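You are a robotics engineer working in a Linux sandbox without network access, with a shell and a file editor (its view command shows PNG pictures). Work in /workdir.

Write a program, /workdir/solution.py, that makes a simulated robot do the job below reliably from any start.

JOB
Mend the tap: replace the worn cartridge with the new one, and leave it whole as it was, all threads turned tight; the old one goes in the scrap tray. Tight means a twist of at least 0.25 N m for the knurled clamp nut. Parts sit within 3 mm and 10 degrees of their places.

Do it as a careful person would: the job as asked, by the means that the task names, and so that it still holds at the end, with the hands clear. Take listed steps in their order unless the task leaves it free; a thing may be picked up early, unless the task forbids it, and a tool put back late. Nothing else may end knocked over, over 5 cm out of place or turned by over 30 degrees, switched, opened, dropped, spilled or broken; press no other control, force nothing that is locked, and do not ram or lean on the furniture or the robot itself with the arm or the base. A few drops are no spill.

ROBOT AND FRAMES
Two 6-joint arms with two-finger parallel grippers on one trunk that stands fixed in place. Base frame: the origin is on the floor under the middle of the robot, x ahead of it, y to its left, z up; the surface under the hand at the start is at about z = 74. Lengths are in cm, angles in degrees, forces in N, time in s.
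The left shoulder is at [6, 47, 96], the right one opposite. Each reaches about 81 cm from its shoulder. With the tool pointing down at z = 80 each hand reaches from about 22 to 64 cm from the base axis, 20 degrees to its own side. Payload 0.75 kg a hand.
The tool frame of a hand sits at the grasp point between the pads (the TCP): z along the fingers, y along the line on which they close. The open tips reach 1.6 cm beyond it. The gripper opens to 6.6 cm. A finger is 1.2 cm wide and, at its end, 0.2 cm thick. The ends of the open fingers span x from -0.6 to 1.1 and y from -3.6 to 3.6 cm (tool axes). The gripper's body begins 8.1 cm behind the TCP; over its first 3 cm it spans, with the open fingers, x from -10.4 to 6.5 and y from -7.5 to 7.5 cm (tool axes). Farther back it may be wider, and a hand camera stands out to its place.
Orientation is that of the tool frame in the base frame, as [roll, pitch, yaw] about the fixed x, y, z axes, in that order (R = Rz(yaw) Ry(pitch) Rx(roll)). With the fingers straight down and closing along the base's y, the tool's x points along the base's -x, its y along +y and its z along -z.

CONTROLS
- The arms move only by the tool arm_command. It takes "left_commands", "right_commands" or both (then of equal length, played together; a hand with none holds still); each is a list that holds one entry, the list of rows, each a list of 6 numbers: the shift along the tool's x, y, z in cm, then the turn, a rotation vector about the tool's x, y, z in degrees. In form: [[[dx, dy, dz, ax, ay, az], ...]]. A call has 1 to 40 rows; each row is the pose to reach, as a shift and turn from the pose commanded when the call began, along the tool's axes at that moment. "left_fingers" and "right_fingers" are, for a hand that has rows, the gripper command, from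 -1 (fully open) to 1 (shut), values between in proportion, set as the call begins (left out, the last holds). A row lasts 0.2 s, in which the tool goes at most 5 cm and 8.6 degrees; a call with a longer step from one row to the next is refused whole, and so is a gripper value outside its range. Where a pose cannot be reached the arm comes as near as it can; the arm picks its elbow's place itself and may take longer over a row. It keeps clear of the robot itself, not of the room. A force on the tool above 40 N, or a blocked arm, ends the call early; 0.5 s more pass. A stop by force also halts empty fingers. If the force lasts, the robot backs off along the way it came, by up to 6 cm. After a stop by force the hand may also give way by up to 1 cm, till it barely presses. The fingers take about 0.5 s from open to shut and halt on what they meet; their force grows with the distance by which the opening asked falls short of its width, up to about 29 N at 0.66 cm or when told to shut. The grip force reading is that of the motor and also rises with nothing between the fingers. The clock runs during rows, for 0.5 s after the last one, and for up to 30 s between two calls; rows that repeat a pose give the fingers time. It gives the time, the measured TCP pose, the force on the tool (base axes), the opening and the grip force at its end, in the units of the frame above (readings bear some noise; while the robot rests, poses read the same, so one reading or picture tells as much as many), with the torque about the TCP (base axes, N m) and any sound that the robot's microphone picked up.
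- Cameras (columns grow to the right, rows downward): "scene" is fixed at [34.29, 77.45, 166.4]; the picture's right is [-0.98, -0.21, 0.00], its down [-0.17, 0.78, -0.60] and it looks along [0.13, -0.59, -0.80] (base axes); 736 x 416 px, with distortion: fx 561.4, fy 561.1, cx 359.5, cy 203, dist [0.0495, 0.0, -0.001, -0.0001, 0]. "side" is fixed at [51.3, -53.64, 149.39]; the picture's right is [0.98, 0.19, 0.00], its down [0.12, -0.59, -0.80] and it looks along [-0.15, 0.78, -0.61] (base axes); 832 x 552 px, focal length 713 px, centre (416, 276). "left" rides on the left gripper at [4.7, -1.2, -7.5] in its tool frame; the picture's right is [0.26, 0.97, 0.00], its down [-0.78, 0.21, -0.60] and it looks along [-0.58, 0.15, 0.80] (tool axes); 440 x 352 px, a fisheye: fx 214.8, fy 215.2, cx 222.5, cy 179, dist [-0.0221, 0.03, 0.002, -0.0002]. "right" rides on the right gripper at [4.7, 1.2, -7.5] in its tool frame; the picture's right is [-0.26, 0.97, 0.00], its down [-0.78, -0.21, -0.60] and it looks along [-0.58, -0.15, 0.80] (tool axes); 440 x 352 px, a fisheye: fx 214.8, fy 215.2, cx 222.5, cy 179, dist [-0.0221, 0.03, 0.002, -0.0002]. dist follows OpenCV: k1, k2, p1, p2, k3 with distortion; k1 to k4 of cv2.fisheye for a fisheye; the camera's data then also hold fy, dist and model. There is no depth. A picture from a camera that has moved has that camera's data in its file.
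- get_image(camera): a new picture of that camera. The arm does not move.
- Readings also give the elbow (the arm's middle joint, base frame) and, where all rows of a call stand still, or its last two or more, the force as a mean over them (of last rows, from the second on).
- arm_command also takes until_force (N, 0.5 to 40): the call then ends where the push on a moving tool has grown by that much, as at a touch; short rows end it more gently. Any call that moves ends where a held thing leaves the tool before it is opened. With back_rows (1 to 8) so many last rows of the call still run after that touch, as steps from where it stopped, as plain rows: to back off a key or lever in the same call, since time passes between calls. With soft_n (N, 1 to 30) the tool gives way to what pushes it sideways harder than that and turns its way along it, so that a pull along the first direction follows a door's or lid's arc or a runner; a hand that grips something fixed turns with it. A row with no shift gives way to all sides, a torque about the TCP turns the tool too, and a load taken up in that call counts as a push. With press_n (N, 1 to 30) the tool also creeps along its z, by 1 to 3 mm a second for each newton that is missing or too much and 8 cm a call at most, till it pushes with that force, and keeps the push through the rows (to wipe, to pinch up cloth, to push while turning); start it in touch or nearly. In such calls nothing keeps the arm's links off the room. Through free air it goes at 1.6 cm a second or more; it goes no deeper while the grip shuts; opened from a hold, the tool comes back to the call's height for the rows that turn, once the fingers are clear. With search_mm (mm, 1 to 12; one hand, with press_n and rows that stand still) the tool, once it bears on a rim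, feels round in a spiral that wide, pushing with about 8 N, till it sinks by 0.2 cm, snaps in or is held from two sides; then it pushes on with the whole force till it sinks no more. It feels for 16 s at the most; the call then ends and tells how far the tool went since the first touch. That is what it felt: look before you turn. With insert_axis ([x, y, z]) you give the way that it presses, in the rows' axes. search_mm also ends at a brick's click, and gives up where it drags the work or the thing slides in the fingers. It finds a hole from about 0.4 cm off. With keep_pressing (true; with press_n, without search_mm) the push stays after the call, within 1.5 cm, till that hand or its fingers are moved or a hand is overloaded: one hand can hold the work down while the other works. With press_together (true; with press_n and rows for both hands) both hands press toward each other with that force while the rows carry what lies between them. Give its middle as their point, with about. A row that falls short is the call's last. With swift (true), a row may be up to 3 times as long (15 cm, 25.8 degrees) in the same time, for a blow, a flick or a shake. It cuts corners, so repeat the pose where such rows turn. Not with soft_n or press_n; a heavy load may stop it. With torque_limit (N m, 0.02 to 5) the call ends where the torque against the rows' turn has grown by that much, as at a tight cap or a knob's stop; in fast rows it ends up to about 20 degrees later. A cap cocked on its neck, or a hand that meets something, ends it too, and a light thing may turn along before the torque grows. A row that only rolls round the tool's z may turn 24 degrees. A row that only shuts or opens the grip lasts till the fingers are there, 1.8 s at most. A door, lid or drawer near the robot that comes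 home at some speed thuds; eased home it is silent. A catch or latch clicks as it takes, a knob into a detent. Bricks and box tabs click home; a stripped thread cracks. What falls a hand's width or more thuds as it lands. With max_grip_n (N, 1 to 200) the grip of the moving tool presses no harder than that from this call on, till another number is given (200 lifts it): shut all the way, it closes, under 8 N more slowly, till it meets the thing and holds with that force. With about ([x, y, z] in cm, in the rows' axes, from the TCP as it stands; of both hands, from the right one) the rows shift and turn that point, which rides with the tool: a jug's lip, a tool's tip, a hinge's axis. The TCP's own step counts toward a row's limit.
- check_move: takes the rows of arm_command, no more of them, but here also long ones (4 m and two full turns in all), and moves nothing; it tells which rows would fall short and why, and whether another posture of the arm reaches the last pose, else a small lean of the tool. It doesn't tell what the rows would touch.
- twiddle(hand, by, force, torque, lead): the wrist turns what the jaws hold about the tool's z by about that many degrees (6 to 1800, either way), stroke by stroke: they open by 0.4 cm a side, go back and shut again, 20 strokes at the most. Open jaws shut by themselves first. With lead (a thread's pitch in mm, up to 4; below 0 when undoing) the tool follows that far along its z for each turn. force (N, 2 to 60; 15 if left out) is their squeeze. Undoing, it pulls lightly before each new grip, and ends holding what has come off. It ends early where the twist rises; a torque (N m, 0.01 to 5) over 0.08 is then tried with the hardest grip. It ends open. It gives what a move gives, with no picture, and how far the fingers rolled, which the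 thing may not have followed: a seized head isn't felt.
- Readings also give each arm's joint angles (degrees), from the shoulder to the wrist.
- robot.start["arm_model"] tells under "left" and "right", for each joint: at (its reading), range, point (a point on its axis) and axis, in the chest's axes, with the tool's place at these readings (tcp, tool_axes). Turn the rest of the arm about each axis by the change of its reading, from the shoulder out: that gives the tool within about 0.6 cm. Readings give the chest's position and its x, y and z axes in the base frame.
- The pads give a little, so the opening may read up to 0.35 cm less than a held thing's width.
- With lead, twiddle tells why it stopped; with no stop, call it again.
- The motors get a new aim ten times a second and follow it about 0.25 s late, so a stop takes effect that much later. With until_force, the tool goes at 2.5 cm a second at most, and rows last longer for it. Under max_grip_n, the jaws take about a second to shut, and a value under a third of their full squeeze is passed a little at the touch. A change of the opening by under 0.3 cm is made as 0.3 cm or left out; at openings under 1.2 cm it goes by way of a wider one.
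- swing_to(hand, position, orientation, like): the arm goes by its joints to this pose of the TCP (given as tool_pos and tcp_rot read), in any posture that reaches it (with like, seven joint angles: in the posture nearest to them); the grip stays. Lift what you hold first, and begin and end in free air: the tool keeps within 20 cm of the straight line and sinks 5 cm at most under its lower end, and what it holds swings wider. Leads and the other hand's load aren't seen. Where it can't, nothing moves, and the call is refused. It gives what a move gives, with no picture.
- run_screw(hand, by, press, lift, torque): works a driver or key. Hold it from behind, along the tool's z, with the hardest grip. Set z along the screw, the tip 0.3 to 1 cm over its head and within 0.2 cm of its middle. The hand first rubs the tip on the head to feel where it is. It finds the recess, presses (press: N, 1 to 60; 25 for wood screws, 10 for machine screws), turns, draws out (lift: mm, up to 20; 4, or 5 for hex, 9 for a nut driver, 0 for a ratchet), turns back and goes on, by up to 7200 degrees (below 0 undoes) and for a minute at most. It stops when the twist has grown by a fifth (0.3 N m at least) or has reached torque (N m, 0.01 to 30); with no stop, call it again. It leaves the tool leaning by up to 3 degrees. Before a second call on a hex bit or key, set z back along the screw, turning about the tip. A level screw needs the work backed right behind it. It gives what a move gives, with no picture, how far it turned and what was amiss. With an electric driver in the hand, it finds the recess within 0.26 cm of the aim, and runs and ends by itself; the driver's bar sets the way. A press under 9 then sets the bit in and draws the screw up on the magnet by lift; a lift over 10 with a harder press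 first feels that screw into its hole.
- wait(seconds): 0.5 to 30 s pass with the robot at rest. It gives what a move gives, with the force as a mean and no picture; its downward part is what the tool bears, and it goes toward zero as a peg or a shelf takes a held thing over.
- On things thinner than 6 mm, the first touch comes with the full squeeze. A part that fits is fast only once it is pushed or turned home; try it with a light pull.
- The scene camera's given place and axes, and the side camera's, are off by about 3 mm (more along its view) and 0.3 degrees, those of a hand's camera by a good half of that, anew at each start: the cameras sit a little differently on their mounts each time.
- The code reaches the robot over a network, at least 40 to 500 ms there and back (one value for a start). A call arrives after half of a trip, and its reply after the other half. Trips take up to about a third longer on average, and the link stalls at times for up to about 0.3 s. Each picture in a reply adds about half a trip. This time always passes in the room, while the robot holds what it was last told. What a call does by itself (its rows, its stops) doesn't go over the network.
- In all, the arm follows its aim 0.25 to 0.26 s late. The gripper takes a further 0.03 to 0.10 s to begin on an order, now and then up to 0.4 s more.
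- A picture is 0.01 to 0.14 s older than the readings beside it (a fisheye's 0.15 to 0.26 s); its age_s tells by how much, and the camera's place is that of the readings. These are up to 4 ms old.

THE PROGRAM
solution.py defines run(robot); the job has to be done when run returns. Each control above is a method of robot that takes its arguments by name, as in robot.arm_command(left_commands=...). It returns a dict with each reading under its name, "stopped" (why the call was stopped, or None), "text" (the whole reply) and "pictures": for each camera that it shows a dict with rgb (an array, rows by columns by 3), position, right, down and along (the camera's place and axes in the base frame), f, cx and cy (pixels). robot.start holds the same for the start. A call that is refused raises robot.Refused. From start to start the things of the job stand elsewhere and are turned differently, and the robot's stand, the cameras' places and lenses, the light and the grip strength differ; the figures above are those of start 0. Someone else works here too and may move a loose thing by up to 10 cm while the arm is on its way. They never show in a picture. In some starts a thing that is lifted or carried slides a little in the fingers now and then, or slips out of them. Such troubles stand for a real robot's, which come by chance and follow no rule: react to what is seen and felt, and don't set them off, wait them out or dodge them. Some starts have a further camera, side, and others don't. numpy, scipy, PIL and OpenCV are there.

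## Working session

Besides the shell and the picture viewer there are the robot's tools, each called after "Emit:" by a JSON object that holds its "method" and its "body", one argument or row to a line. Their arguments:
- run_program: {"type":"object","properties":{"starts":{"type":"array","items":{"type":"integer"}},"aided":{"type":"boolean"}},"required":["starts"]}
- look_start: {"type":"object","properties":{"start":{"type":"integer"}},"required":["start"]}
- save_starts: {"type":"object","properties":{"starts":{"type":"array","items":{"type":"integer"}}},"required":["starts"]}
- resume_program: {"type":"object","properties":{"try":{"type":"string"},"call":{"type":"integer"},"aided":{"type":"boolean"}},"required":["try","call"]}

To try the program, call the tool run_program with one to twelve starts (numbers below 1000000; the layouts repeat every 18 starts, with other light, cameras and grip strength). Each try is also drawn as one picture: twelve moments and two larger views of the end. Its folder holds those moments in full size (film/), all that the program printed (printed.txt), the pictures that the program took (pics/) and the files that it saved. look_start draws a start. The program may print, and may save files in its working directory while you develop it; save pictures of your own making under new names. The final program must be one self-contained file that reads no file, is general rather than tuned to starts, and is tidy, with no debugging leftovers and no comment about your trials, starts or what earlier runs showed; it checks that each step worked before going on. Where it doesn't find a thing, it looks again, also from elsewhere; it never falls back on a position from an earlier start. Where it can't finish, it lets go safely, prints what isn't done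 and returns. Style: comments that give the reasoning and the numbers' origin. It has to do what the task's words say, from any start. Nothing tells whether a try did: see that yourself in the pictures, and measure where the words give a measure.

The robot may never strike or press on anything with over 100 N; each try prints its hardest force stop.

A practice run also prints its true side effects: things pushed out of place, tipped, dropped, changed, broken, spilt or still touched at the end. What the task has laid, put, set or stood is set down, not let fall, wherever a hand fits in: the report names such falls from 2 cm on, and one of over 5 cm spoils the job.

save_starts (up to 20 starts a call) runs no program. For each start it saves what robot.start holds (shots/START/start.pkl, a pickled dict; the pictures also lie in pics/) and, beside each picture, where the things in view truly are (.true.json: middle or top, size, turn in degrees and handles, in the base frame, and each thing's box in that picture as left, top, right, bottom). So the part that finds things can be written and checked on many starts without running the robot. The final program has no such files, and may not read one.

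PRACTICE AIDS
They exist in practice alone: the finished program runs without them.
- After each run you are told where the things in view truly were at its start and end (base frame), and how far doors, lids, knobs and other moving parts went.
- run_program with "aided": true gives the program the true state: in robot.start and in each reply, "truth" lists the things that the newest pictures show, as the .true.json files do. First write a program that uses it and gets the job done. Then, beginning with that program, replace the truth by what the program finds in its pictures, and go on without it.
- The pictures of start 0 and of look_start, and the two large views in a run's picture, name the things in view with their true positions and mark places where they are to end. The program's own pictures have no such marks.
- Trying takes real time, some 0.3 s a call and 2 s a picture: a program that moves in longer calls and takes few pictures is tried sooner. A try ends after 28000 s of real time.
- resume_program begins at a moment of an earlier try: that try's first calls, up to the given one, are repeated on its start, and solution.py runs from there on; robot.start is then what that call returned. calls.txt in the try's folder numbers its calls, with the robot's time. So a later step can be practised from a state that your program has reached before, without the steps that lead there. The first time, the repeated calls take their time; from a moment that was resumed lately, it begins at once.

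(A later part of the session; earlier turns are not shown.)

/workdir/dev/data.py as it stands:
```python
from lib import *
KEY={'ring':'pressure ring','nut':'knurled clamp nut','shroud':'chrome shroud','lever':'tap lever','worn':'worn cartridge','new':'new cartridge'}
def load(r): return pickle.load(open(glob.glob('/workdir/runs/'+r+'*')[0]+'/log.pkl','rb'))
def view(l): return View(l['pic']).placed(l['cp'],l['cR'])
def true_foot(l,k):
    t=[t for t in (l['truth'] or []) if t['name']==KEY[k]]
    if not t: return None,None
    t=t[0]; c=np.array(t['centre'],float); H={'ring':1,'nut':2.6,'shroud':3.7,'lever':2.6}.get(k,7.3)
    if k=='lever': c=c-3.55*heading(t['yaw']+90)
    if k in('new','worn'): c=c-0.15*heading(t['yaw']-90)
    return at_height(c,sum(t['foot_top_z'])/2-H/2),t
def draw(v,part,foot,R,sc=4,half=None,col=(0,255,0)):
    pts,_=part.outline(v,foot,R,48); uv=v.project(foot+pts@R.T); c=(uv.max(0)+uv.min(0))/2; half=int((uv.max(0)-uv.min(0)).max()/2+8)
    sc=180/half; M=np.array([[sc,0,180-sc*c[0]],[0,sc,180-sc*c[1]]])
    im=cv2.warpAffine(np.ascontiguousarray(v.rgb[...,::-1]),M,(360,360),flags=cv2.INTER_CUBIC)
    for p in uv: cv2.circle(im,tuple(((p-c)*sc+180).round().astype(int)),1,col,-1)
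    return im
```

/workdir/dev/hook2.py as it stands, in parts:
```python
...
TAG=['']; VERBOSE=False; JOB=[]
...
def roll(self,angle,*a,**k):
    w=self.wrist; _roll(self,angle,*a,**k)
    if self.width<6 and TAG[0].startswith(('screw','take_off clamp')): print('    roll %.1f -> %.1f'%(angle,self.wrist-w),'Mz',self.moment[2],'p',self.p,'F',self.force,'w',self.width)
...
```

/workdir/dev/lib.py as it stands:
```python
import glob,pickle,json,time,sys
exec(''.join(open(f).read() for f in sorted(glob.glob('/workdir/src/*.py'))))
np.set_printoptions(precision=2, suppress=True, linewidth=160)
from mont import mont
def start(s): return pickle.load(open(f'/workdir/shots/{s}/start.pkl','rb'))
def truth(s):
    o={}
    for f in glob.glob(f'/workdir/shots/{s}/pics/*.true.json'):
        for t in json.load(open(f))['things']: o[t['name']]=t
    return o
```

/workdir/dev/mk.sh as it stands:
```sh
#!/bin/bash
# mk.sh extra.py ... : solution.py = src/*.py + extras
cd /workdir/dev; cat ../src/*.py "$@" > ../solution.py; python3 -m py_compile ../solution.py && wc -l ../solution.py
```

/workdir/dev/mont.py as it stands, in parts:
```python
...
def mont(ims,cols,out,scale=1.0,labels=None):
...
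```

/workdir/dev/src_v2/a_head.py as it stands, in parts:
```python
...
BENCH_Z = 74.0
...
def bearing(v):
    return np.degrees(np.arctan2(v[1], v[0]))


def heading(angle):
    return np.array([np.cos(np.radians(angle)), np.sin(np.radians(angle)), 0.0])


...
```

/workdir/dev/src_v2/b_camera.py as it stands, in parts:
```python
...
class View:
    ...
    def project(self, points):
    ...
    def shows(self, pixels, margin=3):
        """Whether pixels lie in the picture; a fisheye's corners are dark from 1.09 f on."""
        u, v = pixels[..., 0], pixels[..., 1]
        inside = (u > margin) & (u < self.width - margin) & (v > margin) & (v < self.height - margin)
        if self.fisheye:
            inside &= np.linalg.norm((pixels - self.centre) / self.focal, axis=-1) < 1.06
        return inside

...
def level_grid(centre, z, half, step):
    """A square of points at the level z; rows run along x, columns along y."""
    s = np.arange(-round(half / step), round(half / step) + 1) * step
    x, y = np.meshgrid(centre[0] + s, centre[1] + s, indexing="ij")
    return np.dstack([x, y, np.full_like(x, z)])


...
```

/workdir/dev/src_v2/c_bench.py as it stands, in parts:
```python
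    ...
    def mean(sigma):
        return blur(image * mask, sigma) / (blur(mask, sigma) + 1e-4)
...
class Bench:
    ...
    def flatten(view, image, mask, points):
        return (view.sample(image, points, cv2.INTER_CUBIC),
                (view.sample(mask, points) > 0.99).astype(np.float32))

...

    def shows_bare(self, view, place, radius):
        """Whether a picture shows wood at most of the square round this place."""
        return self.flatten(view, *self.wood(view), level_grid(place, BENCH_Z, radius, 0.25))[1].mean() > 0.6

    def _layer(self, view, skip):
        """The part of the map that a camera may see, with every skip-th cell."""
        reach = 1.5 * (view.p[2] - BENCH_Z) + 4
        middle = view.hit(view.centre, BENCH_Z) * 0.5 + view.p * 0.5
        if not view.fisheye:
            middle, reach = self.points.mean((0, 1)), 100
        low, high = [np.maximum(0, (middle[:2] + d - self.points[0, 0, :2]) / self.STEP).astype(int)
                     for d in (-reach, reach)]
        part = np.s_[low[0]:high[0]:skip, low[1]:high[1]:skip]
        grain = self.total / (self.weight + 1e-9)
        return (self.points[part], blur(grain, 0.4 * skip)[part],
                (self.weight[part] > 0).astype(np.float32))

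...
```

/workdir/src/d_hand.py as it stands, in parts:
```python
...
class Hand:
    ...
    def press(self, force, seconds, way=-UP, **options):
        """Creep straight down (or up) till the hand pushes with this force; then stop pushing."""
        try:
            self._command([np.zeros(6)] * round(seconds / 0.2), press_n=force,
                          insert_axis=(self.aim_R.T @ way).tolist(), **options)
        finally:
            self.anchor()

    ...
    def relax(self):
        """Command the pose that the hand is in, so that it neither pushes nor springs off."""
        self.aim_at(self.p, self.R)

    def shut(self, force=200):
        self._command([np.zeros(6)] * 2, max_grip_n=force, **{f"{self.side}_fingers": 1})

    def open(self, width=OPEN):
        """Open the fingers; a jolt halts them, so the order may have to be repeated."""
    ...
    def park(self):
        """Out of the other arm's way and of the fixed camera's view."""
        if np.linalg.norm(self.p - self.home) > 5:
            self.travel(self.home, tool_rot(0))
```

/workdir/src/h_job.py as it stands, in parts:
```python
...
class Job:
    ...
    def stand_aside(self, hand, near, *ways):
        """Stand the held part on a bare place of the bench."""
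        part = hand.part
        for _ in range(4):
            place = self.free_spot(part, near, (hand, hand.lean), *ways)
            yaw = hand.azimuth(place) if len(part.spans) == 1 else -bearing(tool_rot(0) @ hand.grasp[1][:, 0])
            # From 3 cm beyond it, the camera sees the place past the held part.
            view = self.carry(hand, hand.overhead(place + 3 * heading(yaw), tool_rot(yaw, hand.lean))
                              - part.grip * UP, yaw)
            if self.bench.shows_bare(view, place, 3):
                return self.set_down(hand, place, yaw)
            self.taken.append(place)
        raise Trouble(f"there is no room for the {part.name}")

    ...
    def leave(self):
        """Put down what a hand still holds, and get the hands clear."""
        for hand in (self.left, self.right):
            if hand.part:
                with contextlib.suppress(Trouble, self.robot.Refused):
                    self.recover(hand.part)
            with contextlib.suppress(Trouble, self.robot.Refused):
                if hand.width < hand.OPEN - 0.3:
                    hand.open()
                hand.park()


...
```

Emit:
{"method": "run_program", "body": {
  "starts": [5,3,8],
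  "aided": true
}}

```text
start 5: the program ran to its end; ended at 400 s after 201 calls; force stops 0; side effects: none; picture: runs/025_start5/film.png
truly, at the start (base frame, cm): new cartridge middle [58.1, -3.1, 77.6], turned 28.0 degrees; chrome shroud middle [49.0, 15.0, 87.0], turned -90.0 degrees; tap lever middle [52.6, 15.0, 90.2], turned -90.0 degrees; mixer scrap top [52.5, -20.4, 74.4], turned -103.0 degrees; scrap tray middle [52.5, -20.4, 75.2], turned -103.0 degrees
truly, at the end (base frame, cm): new cartridge middle [29.1, 1.1, 77.6], turned 52.0 degrees; pressure ring middle [44.0, 44.1, 74.5], turned -149.0 degrees; knurled clamp nut middle [33.9, 40.0, 75.3], turned -71.0 degrees; chrome shroud middle [33.8, 27.9, 75.9], turned -177.0 degrees; tap lever middle [45.6, 34.2, 75.3], turned -88.0 degrees; worn cartridge middle [52.7, -19.9, 78.0], turned 130.0 degrees; mixer scrap top [52.5, -20.4, 74.4], turned -103.0 degrees
.5] y159 t0 z74.0
    fit 22 worn car q 0.68 [34.14  1.78 74.02] d [0.04 0.14 0.  ] tilt 0.9 yaw -110.5 T [34.0, 1.5] y159 t0 z74.0
    grip right 0 calls 7 w 2.06 j6 -1 held [ 0.3  -0.01  5.22] F [2.  2.8 7.4]
    fit 23 worn car q 0.60 [ 52.55 -19.79  80.83] d [ 0.16  0.05 -0.02] tilt 1.7 yaw -140.0 T [52.6, -20.1] y130 t1 z80.8
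    fit 23 worn car q 0.66 [ 52.59 -19.78  80.91] d [0.19 0.06 0.06] tilt 2.6 yaw -140.0 T [52.6, -20.1] y130 t1 z80.8
    tray [ 52.29 -19.98  74.  ] T [52.5, -20.4] y-103 t0 z74.0
> set_down worn cartridge n 165 t 319 wall 394
    press 3   5s d [ 0.09  0.03 -2.72] F [-0.9  0.5  7.5] | anchored d [-0.01  0.    0.01] F [4.1 3.1 0. ] foot [ 52.64 -19.59  74.34] w 2.06
    fit 24 worn car q 0.83 [ 52.53 -19.61  74.41] d [-0.11 -0.01  0.01] tilt 0.4 yaw -139.9 T [52.7, -19.9] y130 t0 z74.4
    tray [ 52.57 -20.01  74.  ] T [52.5, -20.4] y-103 t0 z74.0
> read_notch n 171 t 330 wall 408
    fit 25  q 0.90 [49.   15.13 85.06] d [-0.04  0.07 -0.04] tilt 0.0 yaw 0.0 
    mark 179.1 clarity 14.5
> pick_up new cartridge n 176 t 346 wall 422
    fit 26 new cart q 0.74 [57.92 -2.85 74.03] d [0.17 0.4  0.03] tilt 0.3 yaw -0.0 T [58.1, -3.1] y28 t0 z74.0
    fit 27 new cart q 0.60 [57.92 -2.97 74.06] d [-0.01 -0.12  0.03] tilt 0.3 yaw -0.0 T [58.1, -3.1] y28 t0 z74.0
    grip right 33 calls 9 w 2.06 j6 0 held [ 2.68 -0.01  4.55] F [-2.8 -1.2  2.6]
> stand_aside new cartridge n 192 t 376 wall 452
    fit 28 new cart q 0.64 [37.63  6.49 89.57] d [ 0.04  0.03 -0.06] tilt 1.1 yaw 18.8 T [37.7, 6.2] y47 t1 z89.7
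    fit 28 new cart q 0.64 [37.62  6.48 89.56] d [ 0.04  0.02 -0.06] tilt 1.5 yaw 18.8 T [37.7, 6.2] y47 t1 z89.7
    fit 29 new cart q 0.60 [32.69 14.97 91.26] d [-0.01  0.03 -0.01] tilt 0.7 yaw 26.1 T [32.7, 14.7] y54 t1 z91.4
    fit 29 new cart q 0.63 [32.68 14.97 91.26] d [-0.01  0.02 -0.01] tilt 0.7 yaw 26.1 T [32.7, 14.7] y54 t1 z91.4
    fit 30 new cart q 0.61 [29.07  0.63 90.13] d [ 0.01 -0.    0.01] tilt 1.0 yaw 23.9 T [29.0, 0.3] y52 t1 z90.3
    fit 30 new cart q 0.66 [29.02  0.53 90.31] d [-0.05 -0.1   0.19] tilt 0.6 yaw 23.9 T [29.0, 0.3] y52 t1 z90.3
Stopped: there is no room for the new cartridge.  Not done: fitting the new cartridge, fitting the pressure ring, fitting the clamp nut, fitting the shroud, fitting the lever.
> leave n 199 t 390 wall 476
> recover new cartridge n 199 t 390 wall 476
> stand_aside new cartridge n 199 t 390 wall 476
wall 485 {'arm_command': (156, 420), 'get_image': (32, 23), 'swing_to': (13, 15)}

start 3: the program ran to its end; ended at 430 s after 209 calls; force stops 0; side effects: none; picture: runs/025_start3/film.png
truly, at the start (base frame, cm): new cartridge middle [60.7, 5.8, 77.6], turned 14.0 degrees; chrome shroud middle [49.0, 20.0, 87.0], turned -90.0 degrees; tap lever middle [52.6, 20.0, 90.2], turned -90.0 degrees; mixer scrap top [41.4, -5.4, 74.4], turned -24.0 degrees; scrap tray middle [41.4, -5.4, 75.2], turned -24.0 degrees
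truly, at the end (base frame, cm): new cartridge middle [51.5, 52.2, 75.9], turned 98.0 degrees; pressure ring middle [45.7, 46.7, 74.5], turned -150.0 degrees; knurled clamp nut middle [31.7, 34.5, 75.3], turned -91.0 degrees; chrome shroud middle [35.9, 44.6, 75.9], turned -152.0 degrees; tap lever middle [45.2, 36.8, 75.3], turned -91.0 degrees; worn cartridge middle [41.3, -5.3, 78.0], turned 156.0 degrees; mixer scrap top [41.4, -5.4, 74.4], turned -24.0 degrees
1] tilt 0.2 yaw 0.0 T [60.7, 5.8] y14 t0 z74.0
    fit 27 new cart q 0.62 [60.75  6.89 74.09] d [-0.05  0.03  0.1 ] tilt 0.6 yaw 0.0 T [60.7, 5.8] y14 t0 z74.0
    grip left 33 calls 8 w 2.05 j6 -1 held [ 2.73 -0.01  4.56] F [ 1.1 -1.1  4.3]
> stand_aside new cartridge n 190 t 378 wall 487
    fit 28 new cart q 0.61 [40.09  6.25 90.19] d [-0.04  0.05  0.08] tilt 0.6 yaw -12.8 T [39.7, 5.0] y1 t0 z90.1
    fit 28 new cart q 0.62 [40.08  6.25 90.19] d [-0.06  0.05  0.08] tilt 0.8 yaw -12.8 T [39.7, 5.0] y1 t0 z90.1
    fit 29 new cart q 0.63 [33.88 13.98 89.96] d [ 0.05 -0.04 -0.13] tilt 0.9 yaw -13.5 T [33.6, 12.8] y1 t0 z90.0
    fit 29 new cart q 0.65 [34.2  13.68 89.97] d [ 0.37 -0.34 -0.12] tilt 1.6 yaw -13.5 T [33.6, 12.8] y1 t0 z90.0
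    fit 30 new cart q 0.62 [36.16 24.33 90.54] d [-0.09  0.04  0.14] tilt 1.2 yaw 0.1 T [36.0, 23.3] y15 t1 z90.5
    fit 30 new cart q 0.62 [36.   24.37 90.76] d [-0.24  0.07  0.36] tilt 0.3 yaw 0.1 T [36.0, 23.3] y15 t1 z90.5
    fit 31 new cart q 0.59 [31.03 -0.28 90.97] d [0.   0.02 0.04] tilt 1.6 yaw -24.0 T [30.7, -1.3] y-10 t2 z90.9
    fit 31 new cart q 0.68 [30.98 -0.19 91.16] d [-0.05  0.1   0.23] tilt 3.1 yaw -23.9 T [30.7, -1.3] y-10 t2 z90.9
Stopped: there is no room for the new cartridge.  Not done: fitting the new cartridge, fitting the pressure ring, fitting the clamp nut, fitting the shroud, fitting the lever.
> leave n 199 t 397 wall 523
> recover new cartridge n 199 t 397 wall 523
> stand_aside new cartridge n 199 t 397 wall 523
    fit 32 new cart q 0.59 [58.61 44.09 91.27] d [ 0.01  0.03 -0.04] tilt 3.1 yaw 33.5 T [58.8, 42.8] y48 t3 z91.0
    fit 32 new cart q 0.70 [58.49 44.06 91.51] d [-0.1 -0.   0.2] tilt 1.9 yaw 33.5 T [58.8, 42.8] y48 t3 z91.0
    fit 33 new cart q 0.63 [42.82 56.52 90.34] d [0.01 0.01 0.01] tilt 2.0 yaw 51.6 T [43.0, 55.7] y66 t3 z89.9
    fit 33 new cart q 0.64 [42.82 56.52 90.34] d [0.01 0.   0.01] tilt 1.8 yaw 51.5 T [43.0, 55.7] y66 t3 z89.9
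    fit 34 new cart q 0.54 [30.91 53.16 90.45] d [ 0.1   0.03 -0.16] tilt 0.6 yaw 50.5 T [30.8, 52.3] y65 t2 z90.2
    fit 34 new cart q 0.59 [31.81 53.71 90.13] d [ 0.99  0.58 -0.48] tilt 1.9 yaw 50.5 T [30.8, 52.3] y65 t2 z90.2
    fit 35 new cart q 0.58 [56.48 54.34 90.87] d [-0.01 -0.01  0.  ] tilt 0.7 yaw 45.4 T [56.6, 53.1] y60 t1 z90.7
    fit 35 new cart q 0.65 [56.41 54.33 90.99] d [-0.09 -0.02  0.12] tilt 0.9 yaw 45.4 T [56.6, 53.1] y60 t1 z90.7
wall 572 {'arm_command': (156, 479), 'swing_to': (16, 23), 'get_image': (37, 35)}

start 8: the program ran to its end; ended at 656 s after 357 calls; force stops 0; side effects: none; picture: runs/025_start8/film.png
truly, at the start (base frame, cm): new cartridge middle [35.1, -2.9, 77.6], turned -114.0 degrees; chrome shroud middle [49.0, 15.0, 87.0], turned -90.0 degrees; tap lever middle [52.6, 15.0, 90.2], turned -90.0 degrees; mixer scrap top [63.5, -9.2, 74.4], turned -120.0 degrees
truly, at the end (base frame, cm): new cartridge middle [48.9, 15.0, 86.9], turned -90.0 degrees; chrome shroud middle [49.0, 15.0, 87.0], turned -88.0 degrees; tap lever middle [52.6, 15.0, 90.2], turned -90.0 degrees; worn cartridge middle [64.6, -8.6, 78.0], turned 133.0 degrees; mixer scrap top [63.5, -9.2, 74.4], turned -120.0 degrees
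   0.01 0.07] tilt 0.3 yaw -81.0 T [31.5, 33.0] y-170 t0 z74.0
    fit 42 shroud q 0.81 [32.3  33.72 74.04] d [-0.02 -0.04 -0.02] tilt 0.3 yaw -81.0 T [31.5, 33.0] y-170 t0 z74.0
    grip left 0 calls 8 w 5.47 j6 1 held [ 0.35 -0.01  2.35] F [-1.7  0.7  0.6]
> put_on shroud n 310 t 578 wall 761
    fit 43 shroud q 0.82 [49.69 16.71 94.03] d [0.03 0.02 0.01] tilt 2.1 yaw 1.3 T [49.0, 15.8] y-88 t2 z93.8
    fit 43 shroud q 0.83 [49.7  16.73 94.02] d [0.04 0.04 0.  ] tilt 2.1 yaw 1.3 T [49.0, 15.8] y-88 t2 z93.8
    press 4   4s d [-0.09 -0.13 -2.39] F [-0.8 -1.   2.1] | anchored d [-0.05  0.05 -0.17] F [ 5.1 -3.3 -0.4] foot [49.61 15.92 85.83] w 5.47
    press 15  {'soft_n': 3} 3s d [ 0.01  0.01 -0.74] F [-3.2  3.  17.1] | anchored d [-0.04  0.01  0.03] F [-0.1 -0.5 -0.6] foot [49.62 15.92 85.12] w 5.47
    press 30  {'soft_n': 3} 4s d [ 0.06 -0.04 -0.9 ] F [ 5.4 -2.8 36.5] | anchored d [-0.05  0.02  0.07] F [ 4.3 -3.1  3.3] foot [49.61 15.87 84.3 ] w 5.47
> check_seat shroud n 325 t 604 wall 808
    fit 44 shroud q 0.82 [49.7  16.11 85.08] d [0.01 0.06 0.79] tilt 0.5 yaw -0.4 T [49.0, 15.0] y-88 t0 z85.1
> pick_up lever n 327 t 606 wall 811
    fit 45 lever q 0.77 [42.1  34.05 73.95] d [ 0.01  0.   -0.05] tilt 0.2 yaw 1.3 T [44.9, 33.2] y-89 t0 z74.0
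    fit 46 lever q 0.79 [42.16 34.11 73.95] d [ 0.06  0.06 -0.  ] tilt 0.1 yaw 1.6 T [44.9, 33.2] y-89 t0 z74.0
    grip left 0 calls 8 w 4.07 j6 21 held [ 0.31 -0.    2.03] F [ 1.3 -0.2  5.6]
> put_on lever n 340 t 624 wall 830
    fit 47 lever q 0.86 [49.45 16.57 94.95] d [0.06 0.02 0.01] tilt 0.3 yaw 0.2 T [52.3, 15.5] y-90 t0 z95.0
    fit 47 lever q 0.88 [49.46 16.59 94.93] d [ 0.07  0.04 -0.  ] tilt 0.7 yaw 0.2 T [52.3, 15.5] y-90 t0 z95.0
    press 4   3s d [ 0.07 -0.05 -1.93] F [-0.6 -1.2 13. ] | anchored d [-0.04  0.03  0.05] F [ 7.2 -5.6  4.7] foot [49.72 16.04 88.97] w 4.07
    press 15  {'soft_n': 3} 3s d [ 0.01 -0.01 -0.07] F [-4.   2.4 15.2] | anchored d [-0.06  0.04  0.11] F [ 3.2 -2.3  3.6] foot [49.7  16.05 89.  ] w 4.07
    press 30  {'soft_n': 3} 4s d [ 0.16 -0.02 -0.64] F [-3.   1.2 35.4] | anchored d [-0.05  0.    0.07] F [ 5.1 -4.3  4.2] foot [49.91 16.04 88.43] w 4.07
> check_seat lever n 354 t 648 wall 874
    fit 48 lever q 0.82 [49.72 16.08 88.7 ] d [0.03 0.02 0.28] tilt 0.5 yaw -0.4 T [52.6, 15.0] y-90 t0 z88.9
The tap is mended, and the worn cartridge is in the scrap tray.
> leave n 356 t 649 wall 876
wall 881 {'get_image': (51, 36), 'arm_command': (279, 771), 'swing_to': (27, 37)}
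```

```bash
cd /workdir/dev && cat > t19.py <<'E'
from data import *
ims=[]
for r,idx in (('025_start5',[26,27,28,29]),('025_start3',[26,27,29,30])):
    L=load(r)
    for i in idx:
        l=L[i]; im=np.ascontiguousarray(l['pic']['rgb'][...,::-1]); v=view(l)
        if l['tag'].startswith('stand'):
            f=l['fits'][0][1]; yaw=bearing(l['R'][:,1])-90
            g=level_grid(f-3*heading(yaw),74,3,1).reshape(-1,3)
            for p in v.project(g): cv2.circle(im,tuple(p.round().astype(int)),1,(0,255,0),-1)
        ims.append(im)
mont(ims,4,'/workdir/v/a.png',1.0)
E
python3 t19.py; grep -n "score\|STOP\|SOUND\|trying\|search" ../runs/025_*/printed.txt | cut -c1-200
```

```text
../runs/025_start8/printed.txt:94:      look 32 left score 0.80 [ 1.02  1.16 -0.01] [0.92 1.8  3.24]
../runs/025_start8/printed.txt:101:   STOP 236 stopped in row 2 (left hand): it sank and bears again, or is held from two sides
../runs/025_start8/printed.txt:102:    press 7  {'search_mm': 4} 5s d [ 0.   -0.05 -2.14] F [ 2.4 -2.2  6.4] | anchored d [-0.01  0.01  0.  ] F [ 6.9 -5.2  3.7] foot [49.74 15.99 86.42] w 3.72
../runs/025_start8/printed.txt:120:   STOP 289 stopped in row 19 (left hand): the torque grew by the amount asked
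```

View /workdir/v/a.png

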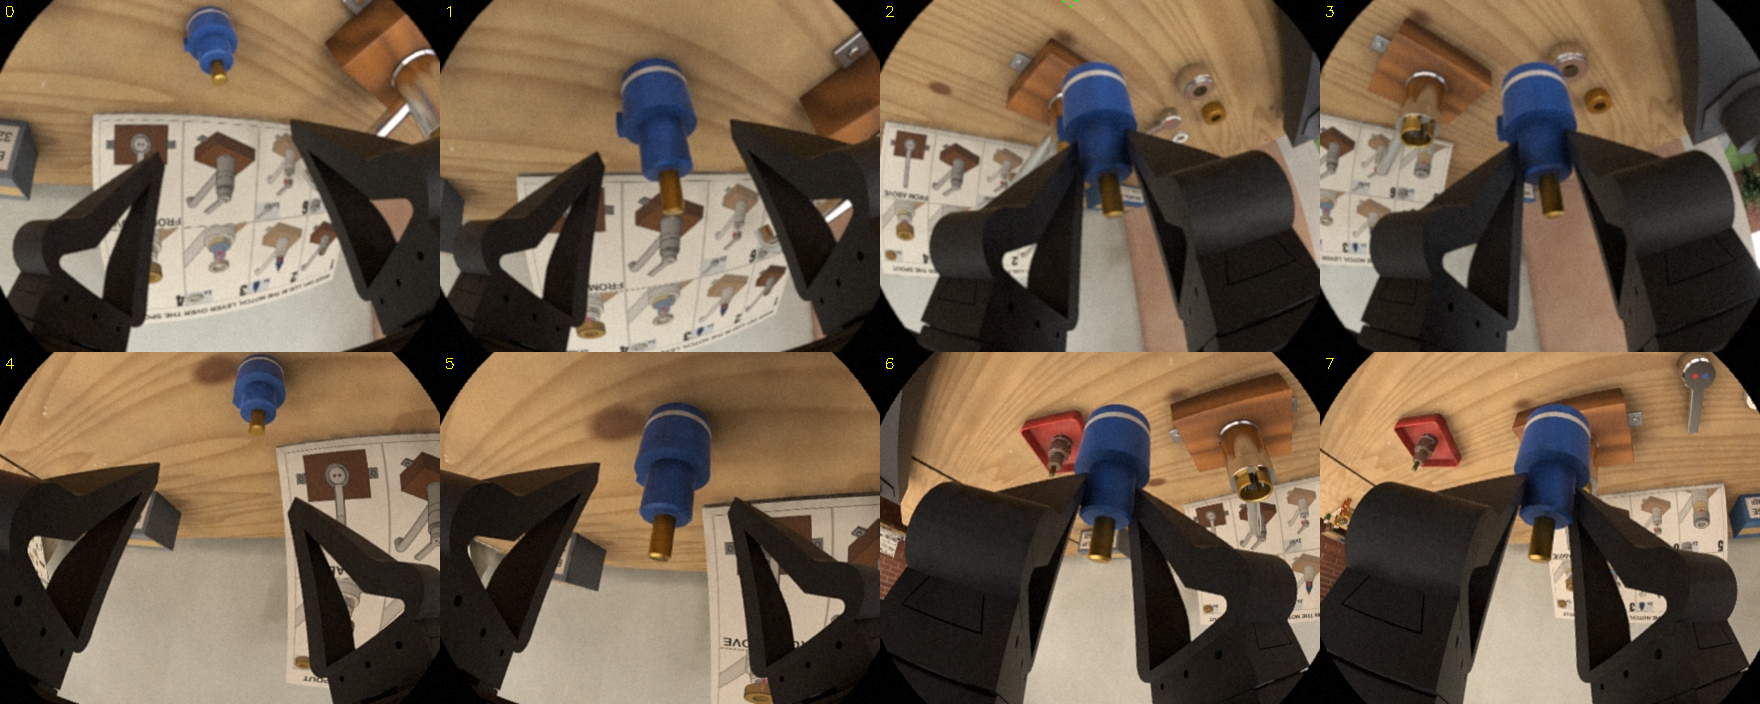

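```bash
cd /workdir && python3 - <<'E'
def rep(a,b):
    global s
    assert a in s, a
    s=s.replace(a,b)
p='src/c_bench.py'; s=open(p).read()
a=s.index("    def shows_bare("); b=s.index("    def _layer(")
s=s[:a]+'''    def shows_taken(self, view, place, radius):
        """Whether a picture shows something other than wood on much of the square round a place."""
        square = level_grid(place, BENCH_Z, radius, 0.25)
        wood = self.flatten(view, *self.wood(view), square)[1]
        return np.mean(view.shows(view.project(square), 5) & (wood == 0)) > 0.4

'''+s[b:]
open(p,'w').write(s)
p='src/h_job.py'; s=open(p).read()
rep("if self.bench.shows_bare(view, place, 3):","if not self.bench.shows_taken(view, place, 3):")
rep('''                if hand.width < hand.OPEN - 0.3:
                    hand.open()
                hand.park()''','''                # What found no proper place is lowered where it is; a press goes 8 cm at most.
                for _ in range(3 if hand.part else 0):
                    hand.press(3, 6.0)
                if hand.width < hand.OPEN - 0.3:
                    hand.open()
                hand.park()''')
open(p,'w').write(s)
E
cat > dev/rs.py <<'E'
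import sys,glob,re
for run in sorted(sum((glob.glob('/workdir/runs/'+a+'*') for a in sys.argv[1:]),[])):
    print('=====',run.split('/')[-1]); out=[]; step=''
    for l in open(run+'/printed.txt'):
        l=l.rstrip()
        if l.startswith('>'):
            step=l; continue
        m=re.search(r' q (\d\.\d+)',l); s=l.strip()
        if m and float(m.group(1))>=0.57: continue
        if s.startswith('press') and 'search' not in s: continue
        if s.startswith('grip') and 'None' not in s and s.split()[1:3]==['left','0']: continue
        if s.startswith('tray') and 'None' not in s: continue
        if s.startswith('mark') and float(s.split()[-1])>8: continue
        if s.startswith('roll') and abs(float(s.split()[3]))>300: continue
        if s.startswith('roll') and abs(float(s.split()[1]))<5:
            out.append(s.split()[3]+':'+s.split()[5]); continue
        if out: print('    tighten',' '.join(out)); out=[]
        if step: print(step); step=''
        print(re.sub(r'\| anchored.*foot','foot',l)[:150])
E
python3 dev/rs.py 025; grep -h "^    press\|^> \(put_on\|take_off\|set_down\)" runs/025_start8/printed.txt | cut -c1-160 | sed 's/ wall.*//' | head -48
```

```text
===== 025_start3
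> pick_up worn cartridge n 152 t 316 wall 411
    grip left 15 calls 7 w 2.05 j6 -1 held [1.56 0.06 5.21] F [-1.1  1.5  5.1]
> read_notch n 172 t 347 wall 454
    mark -179.8 clarity 7.5
> pick_up new cartridge n 176 t 356 wall 464
    grip left 33 calls 8 w 2.05 j6 -1 held [ 2.73 -0.01  4.56] F [ 1.1 -1.1  4.3]
> stand_aside new cartridge n 190 t 378 wall 487
Stopped: there is no room for the new cartridge.  Not done: fitting the new cartridge, fitting the pressure ring, fitting the clamp nut, fitting the s
> stand_aside new cartridge n 199 t 397 wall 523
    fit 34 new cart q 0.54 [30.91 53.16 90.45] d [ 0.1   0.03 -0.16] tilt 0.6 yaw 50.5 T [30.8, 52.3] y65 t2 z90.2
wall 572 {'arm_command': (156, 479), 'swing_to': (16, 23), 'get_image': (37, 35)}
===== 025_start5
> pick_up worn cartridge n 147 t 281 wall 353
    grip right 0 calls 7 w 2.06 j6 -1 held [ 0.3  -0.01  5.22] F [2.  2.8 7.4]
> pick_up new cartridge n 176 t 346 wall 422
    grip right 33 calls 9 w 2.06 j6 0 held [ 2.68 -0.01  4.55] F [-2.8 -1.2  2.6]
> stand_aside new cartridge n 192 t 376 wall 452
Stopped: there is no room for the new cartridge.  Not done: fitting the new cartridge, fitting the pressure ring, fitting the clamp nut, fitting the s
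> stand_aside new cartridge n 199 t 390 wall 476
wall 485 {'arm_command': (156, 420), 'get_image': (32, 23), 'swing_to': (13, 15)}
===== 025_start8
> pick_up worn cartridge n 149 t 282 wall 370
    grip right 42 calls 7 w 2.05 j6 -7 held [ 3.1  -0.01  4.21] F [-0.7 -2.6  2. ]
> set_down worn cartridge n 166 t 321 wall 413
    tray None T [63.5, -9.2] y-120 t0 z74.0
> pick_up pressure ring n 213 t 405 wall 522
      look 32 left score 0.80 [ 1.02  1.16 -0.01] [0.92 1.8  3.24]
> put_on pressure ring n 225 t 425 wall 543
   STOP 236 stopped in row 2 (left hand): it sank and bears again, or is held from two sides
    press 7  {'search_mm': 4} 5s d [ 0.   -0.05 -2.14] F [ 2.4 -2.2  6.4] foot [49.74 15.99 86.42] w 3.72
> screw_on n 265 t 488 wall 637
   STOP 289 stopped in row 19 (left hand): the torque grew by the amount asked
    roll -319.5 -> -237.5 Mz -0.1 p [49.6  16.05 87.96] F [-4.5  3.5 -0.4] w 4.9
    tighten -0.1:0.32 -0.2:0.51
> check_seat lever n 354 t 648 wall 874
The tap is mended, and the worn cartridge is in the scrap tray.
> leave n 356 t 649 wall 876
wall 881 {'get_image': (51, 36), 'arm_command': (279, 771), 'swing_to': (27, 37)}
> take_off lever n 17 t 36
    press 30 up  3s d [-0.04  0.02  4.74] F [-2.8  3.3 -3.7] | anchored d [-0.04  0.05 -0.05] F [ 5.6 -3.9  1. ] foot [49.58 16.17 93.6 ] w 4.07
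> set_down lever n 32 t 57
    press 3   4s d [-0.05  0.   -2.07] F [1.  0.7 1.6] | anchored d [-0.04  0.05  0.  ] F [ 1.4 -1.  -1.8] foot [42.05 34.05 74.21] w 4.07
> take_off shroud n 38 t 68
    press 30 up  3s d [-0.24  0.22  3.83] F [ 1.2 -0.8 -3.9] | anchored d [-0.1   0.04 -0.12] F [ 4.4 -3.6  1. ] foot [49.23 16.41 88.81] w 5.47
> set_down shroud n 53 t 93
    press 3   4s d [ 0.04 -0.06 -1.54] F [ 0.1 -0.1  2. ] | anchored d [-0.12  0.07 -0.01] F [ 0.4 -1.1 -1.7] foot [31.94 33.87 74.49] w 5.47
    press 3   4s d [ 0.3  -0.13 -0.48] F [0.4 0.1 2.5] | anchored d [-0.02  0.02  0.  ] F [-0.5 -0.8  0.1] foot [32.26 33.75 74.01] w 5.47
> take_off clamp nut n 61 t 109
    press 8 up  3s d [-0.18  0.06  1.42] F [-0.8  0.2 -3.5] | anchored d [-0.04  0.05 -0.18] F [ 5.3 -3.7 -0.2] foot [49.45 16.19 87.34] w 4.9
    press 30 up  3s d [-0.04  0.03  4.94] F [ 0.4 -0.1 -3.7] | anchored d [-0.08  0.06 -0.2 ] F [ 5.2 -4.5  0.7] foot [49.29 16.3  92.08] w 4.9
> set_down clamp nut n 98 t 190
    press 3   4s d [-0.09  0.01 -2.09] F [ 0.  -0.8  1.8] | anchored d [-0.01 -0.05  0.  ] F [ 2.7 -0.4 -1.6] foot [42.05 43.88 74.07] w 4.9
> take_off pressure ring n 104 t 202
    press 30 up  3s d [-0.07  0.    4.28] F [ 0.6 -0.6 -3.3] | anchored d [-0.07  0.07 -0.23] F [ 5.2 -4.5  1.5] foot [49.41 16.22 90.65] w 3.72
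> set_down pressure ring n 121 t 231
    press 3   4s d [-0.04 -0.01 -2.04] F [0.8 0.6 3.9] | anchored d [0. 0. 0.] F [ 1.9 -2.2  0.9] foot [34.2  23.93 74.18] w 3.72
> take_off worn cartridge n 127 t 242
    press 30 up  3s d [-0.22  0.15  3.45] F [ 0.3 -0.4 -4.7] | anchored d [-0.08  0.1  -0.21] F [ 5.9 -4.6  0.5] foot [49.23 16.42 86.55] w 2.05
    press 30 up  3s d [ 0.02 -0.03  6.47] F [-6.6  5.5 -3.7] | anchored d [-0.03  0.02  0.02] F [-0.4  1.1 -1.7] foot [49.26 16.39 93.03] w 2.05
> set_down worn cartridge n 143 t 271
    press 3   5s d [ 0.01 -0.12 -2.64] F [-0.5  0.3  8.9] | anchored d [0.   0.01 0.  ] F [ 3.5 -5.   3.3] foot [34.29  7.74 74.01] w 2.05
> set_down worn cartridge n 166 t 321
    press 3   4s d [ 0.2   0.16 -2.4 ] F [-6.1 -3.7  4.9] | anchored d [0.   0.   0.01] F [ 6.7  4.5 -0.8] foot [65.18 -7.38 74.48] w 2.05
> put_on new cartridge n 195 t 375
    press 4   4s d [-0.07 -0.07 -2.66] F [-2.2  0.7  5.5] | anchored d [0.   0.   0.01] F [ 6.9 -3.1  2. ] foot [49.74 16.01 84.67] w 2.05
    press 15  {'soft_n': 3} 3s d [ 0.    0.04 -0.75] F [ 0.2  0.7 13.2] | anchored d [-0.02  0.    0.01] F [ 4.5 -3.7  3.8] foot [49.8  15.99 83.93] w 2.05
    press 30  {'soft_n': 3} 4s d [ 0.03 -0.06 -0.92] F [-3.6  2.  28.5] | anchored d [-0.04  0.01  0.05] F [ 6.1 -5.   3.5] foot [49.95 15.8  83.08] w 2.09
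    press 30  {'soft_n': 3} 4s d [ 0.01  0.01 -0.08] F [-4.9  4.1 30.4] | anchored d [-0.04  0.02  0.09] F [0.8 0.1 1.7] foot [50.05 15.72 83.1 ] w 2.13
> put_on pressure ring n 225 t 425
    press 4   4s d [ 0.02 -0.01 -1.09] F [-1.6  0.7  4.4] | anchored d [-0.03  0.02 -0.03] F [ 4.2 -4.   3.3] foot [49.72 16.05 88.56] w 3.72
    press 7  {'search_mm': 4} 5s d [ 0.   -0.05 -2.14] F [ 2.4 -2.2  6.4] | anchored d [-0.01  0.01  0.  ] F [ 6.9 -5.2  3.7] foot [49.74 15.99 86.42] w 3.72
> put_on clamp nut n 252 t 468
    press 4   3s d [ 0.11  0.08 -1.85] F [ 1.1 -0.2  9.4] | anchored d [-0.01  0.    0.01] F [ 6.4 -5.3  3.9] foot [49.7  16.02 86.2 ] w 4.9
> put_on shroud n 310 t 578
    press 4   4s d [-0.09 -0.13 -2.39] F [-0.8 -1.   2.1] | anchored d [-0.05  0.05 -0.17] F [ 5.1 -3.3 -0.4] foot [49.61 15.92 85.83] w 5.47
    press 15  {'soft_n': 3} 3s d [ 0.01  0.01 -0.74] F [-3.2  3.  17.1] | anchored d [-0.04  0.01  0.03] F [-0.1 -0.5 -0.6] foot [49.62 15.92 85.12] w 5.47
    press 30  {'soft_n': 3} 4s d [ 0.06 -0.04 -0.9 ] F [ 5.4 -2.8 36.5] | anchored d [-0.05  0.02  0.07] F [ 4.3 -3.1  3.3] foot [49.61 15.87 84.3 ] w 5.47
> put_on lever n 340 t 624
    press 4   3s d [ 0.07 -0.05 -1.93] F [-0.6 -1.2 13. ] | anchored d [-0.04  0.03  0.05] F [ 7.2 -5.6  4.7] foot [49.72 16.04 88.97] w 4.07
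    press 15  {'soft_n': 3} 3s d [ 0.01 -0.01 -0.07] F [-4.   2.4 15.2] | anchored d [-0.06  0.04  0.11] F [ 3.2 -2.3  3.6] foot [49.7  16.05 89.  ] w 4.07
    press 30  {'soft_n': 3} 4s d [ 0.16 -0.02 -0.64] F [-3.   1.2 35.4] | anchored d [-0.05  0.    0.07] F [ 5.1 -4.3  4.2] foot [49.91 16.04 88.43] w 4.07
```

```bash
cd /workdir/dev && cat > hook3.py <<'E'

# breakaway torque of the nut, as built and after my tightening
def breakaway(J,tag):
    h=J.left; old=TAG[0]; TAG[0]='x'; h.roll(-8); f=h.moment[2]; h.roll(8); f2=h.moment[2]; h.shut(); w0=h.wrist; out=[]
    for i in range(12):
        h.roll(0.6); out.append('%.1f:%.2f'%(h.wrist-w0,h.moment[2]))
        if h.wrist-w0>3.5: break
    print('    BREAK',tag,'free cw %.2f ccw %.2f'%(f,f2),' '.join(out)); TAG[0]=old
_reach=Job.reach_round_nut
def reach(self,wrist):
    _reach(self,wrist)
    if wrist<0: breakaway(self,'as built'); self.left.relax(); self.left.open()
Job.reach_round_nut=reach
_screw=Job.screw_on
def screw(self):
    _screw(self); breakaway(self,'mine'); self.left.relax(); self.left.open(); _screw(self)
Job.screw_on=screw
E
./mk.sh hook.py hook2.py hook3.py; grep -h "roll" ../runs/025_start8/printed.txt | cut -c1-50
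```

```text
1637 ../solution.py
    roll 320.0 -> 319.9 Mz -0.07 p [49.66 16.08 87
    roll 320.0 -> 319.4 Mz -0.07 p [49.69 16.02 87
    roll 320.0 -> 319.5 Mz -0.04 p [49.55 16.21 87
    roll 320.0 -> 319.4 Mz -0.05 p [49.64 16.1  87
    roll 320.0 -> 319.7 Mz -0.05 p [49.59 16.12 87
    roll -318.9 -> -318.2 Mz 0.06 p [49.69 16.12 8
    roll -319.5 -> -318.8 Mz 0.04 p [49.58 16.12 8
    roll -319.7 -> -319.2 Mz 0.04 p [49.63 16.12 8
    roll -319.5 -> -318.7 Mz 0.04 p [49.64 16.12 8
    roll -319.5 -> -237.5 Mz -0.1 p [49.6  16.05 8
    roll -3.0 -> -0.1 Mz 0.32 p [49.6  16.05 87.97
    roll -1.6 -> -0.2 Mz 0.51 p [49.61 16.06 87.97
```

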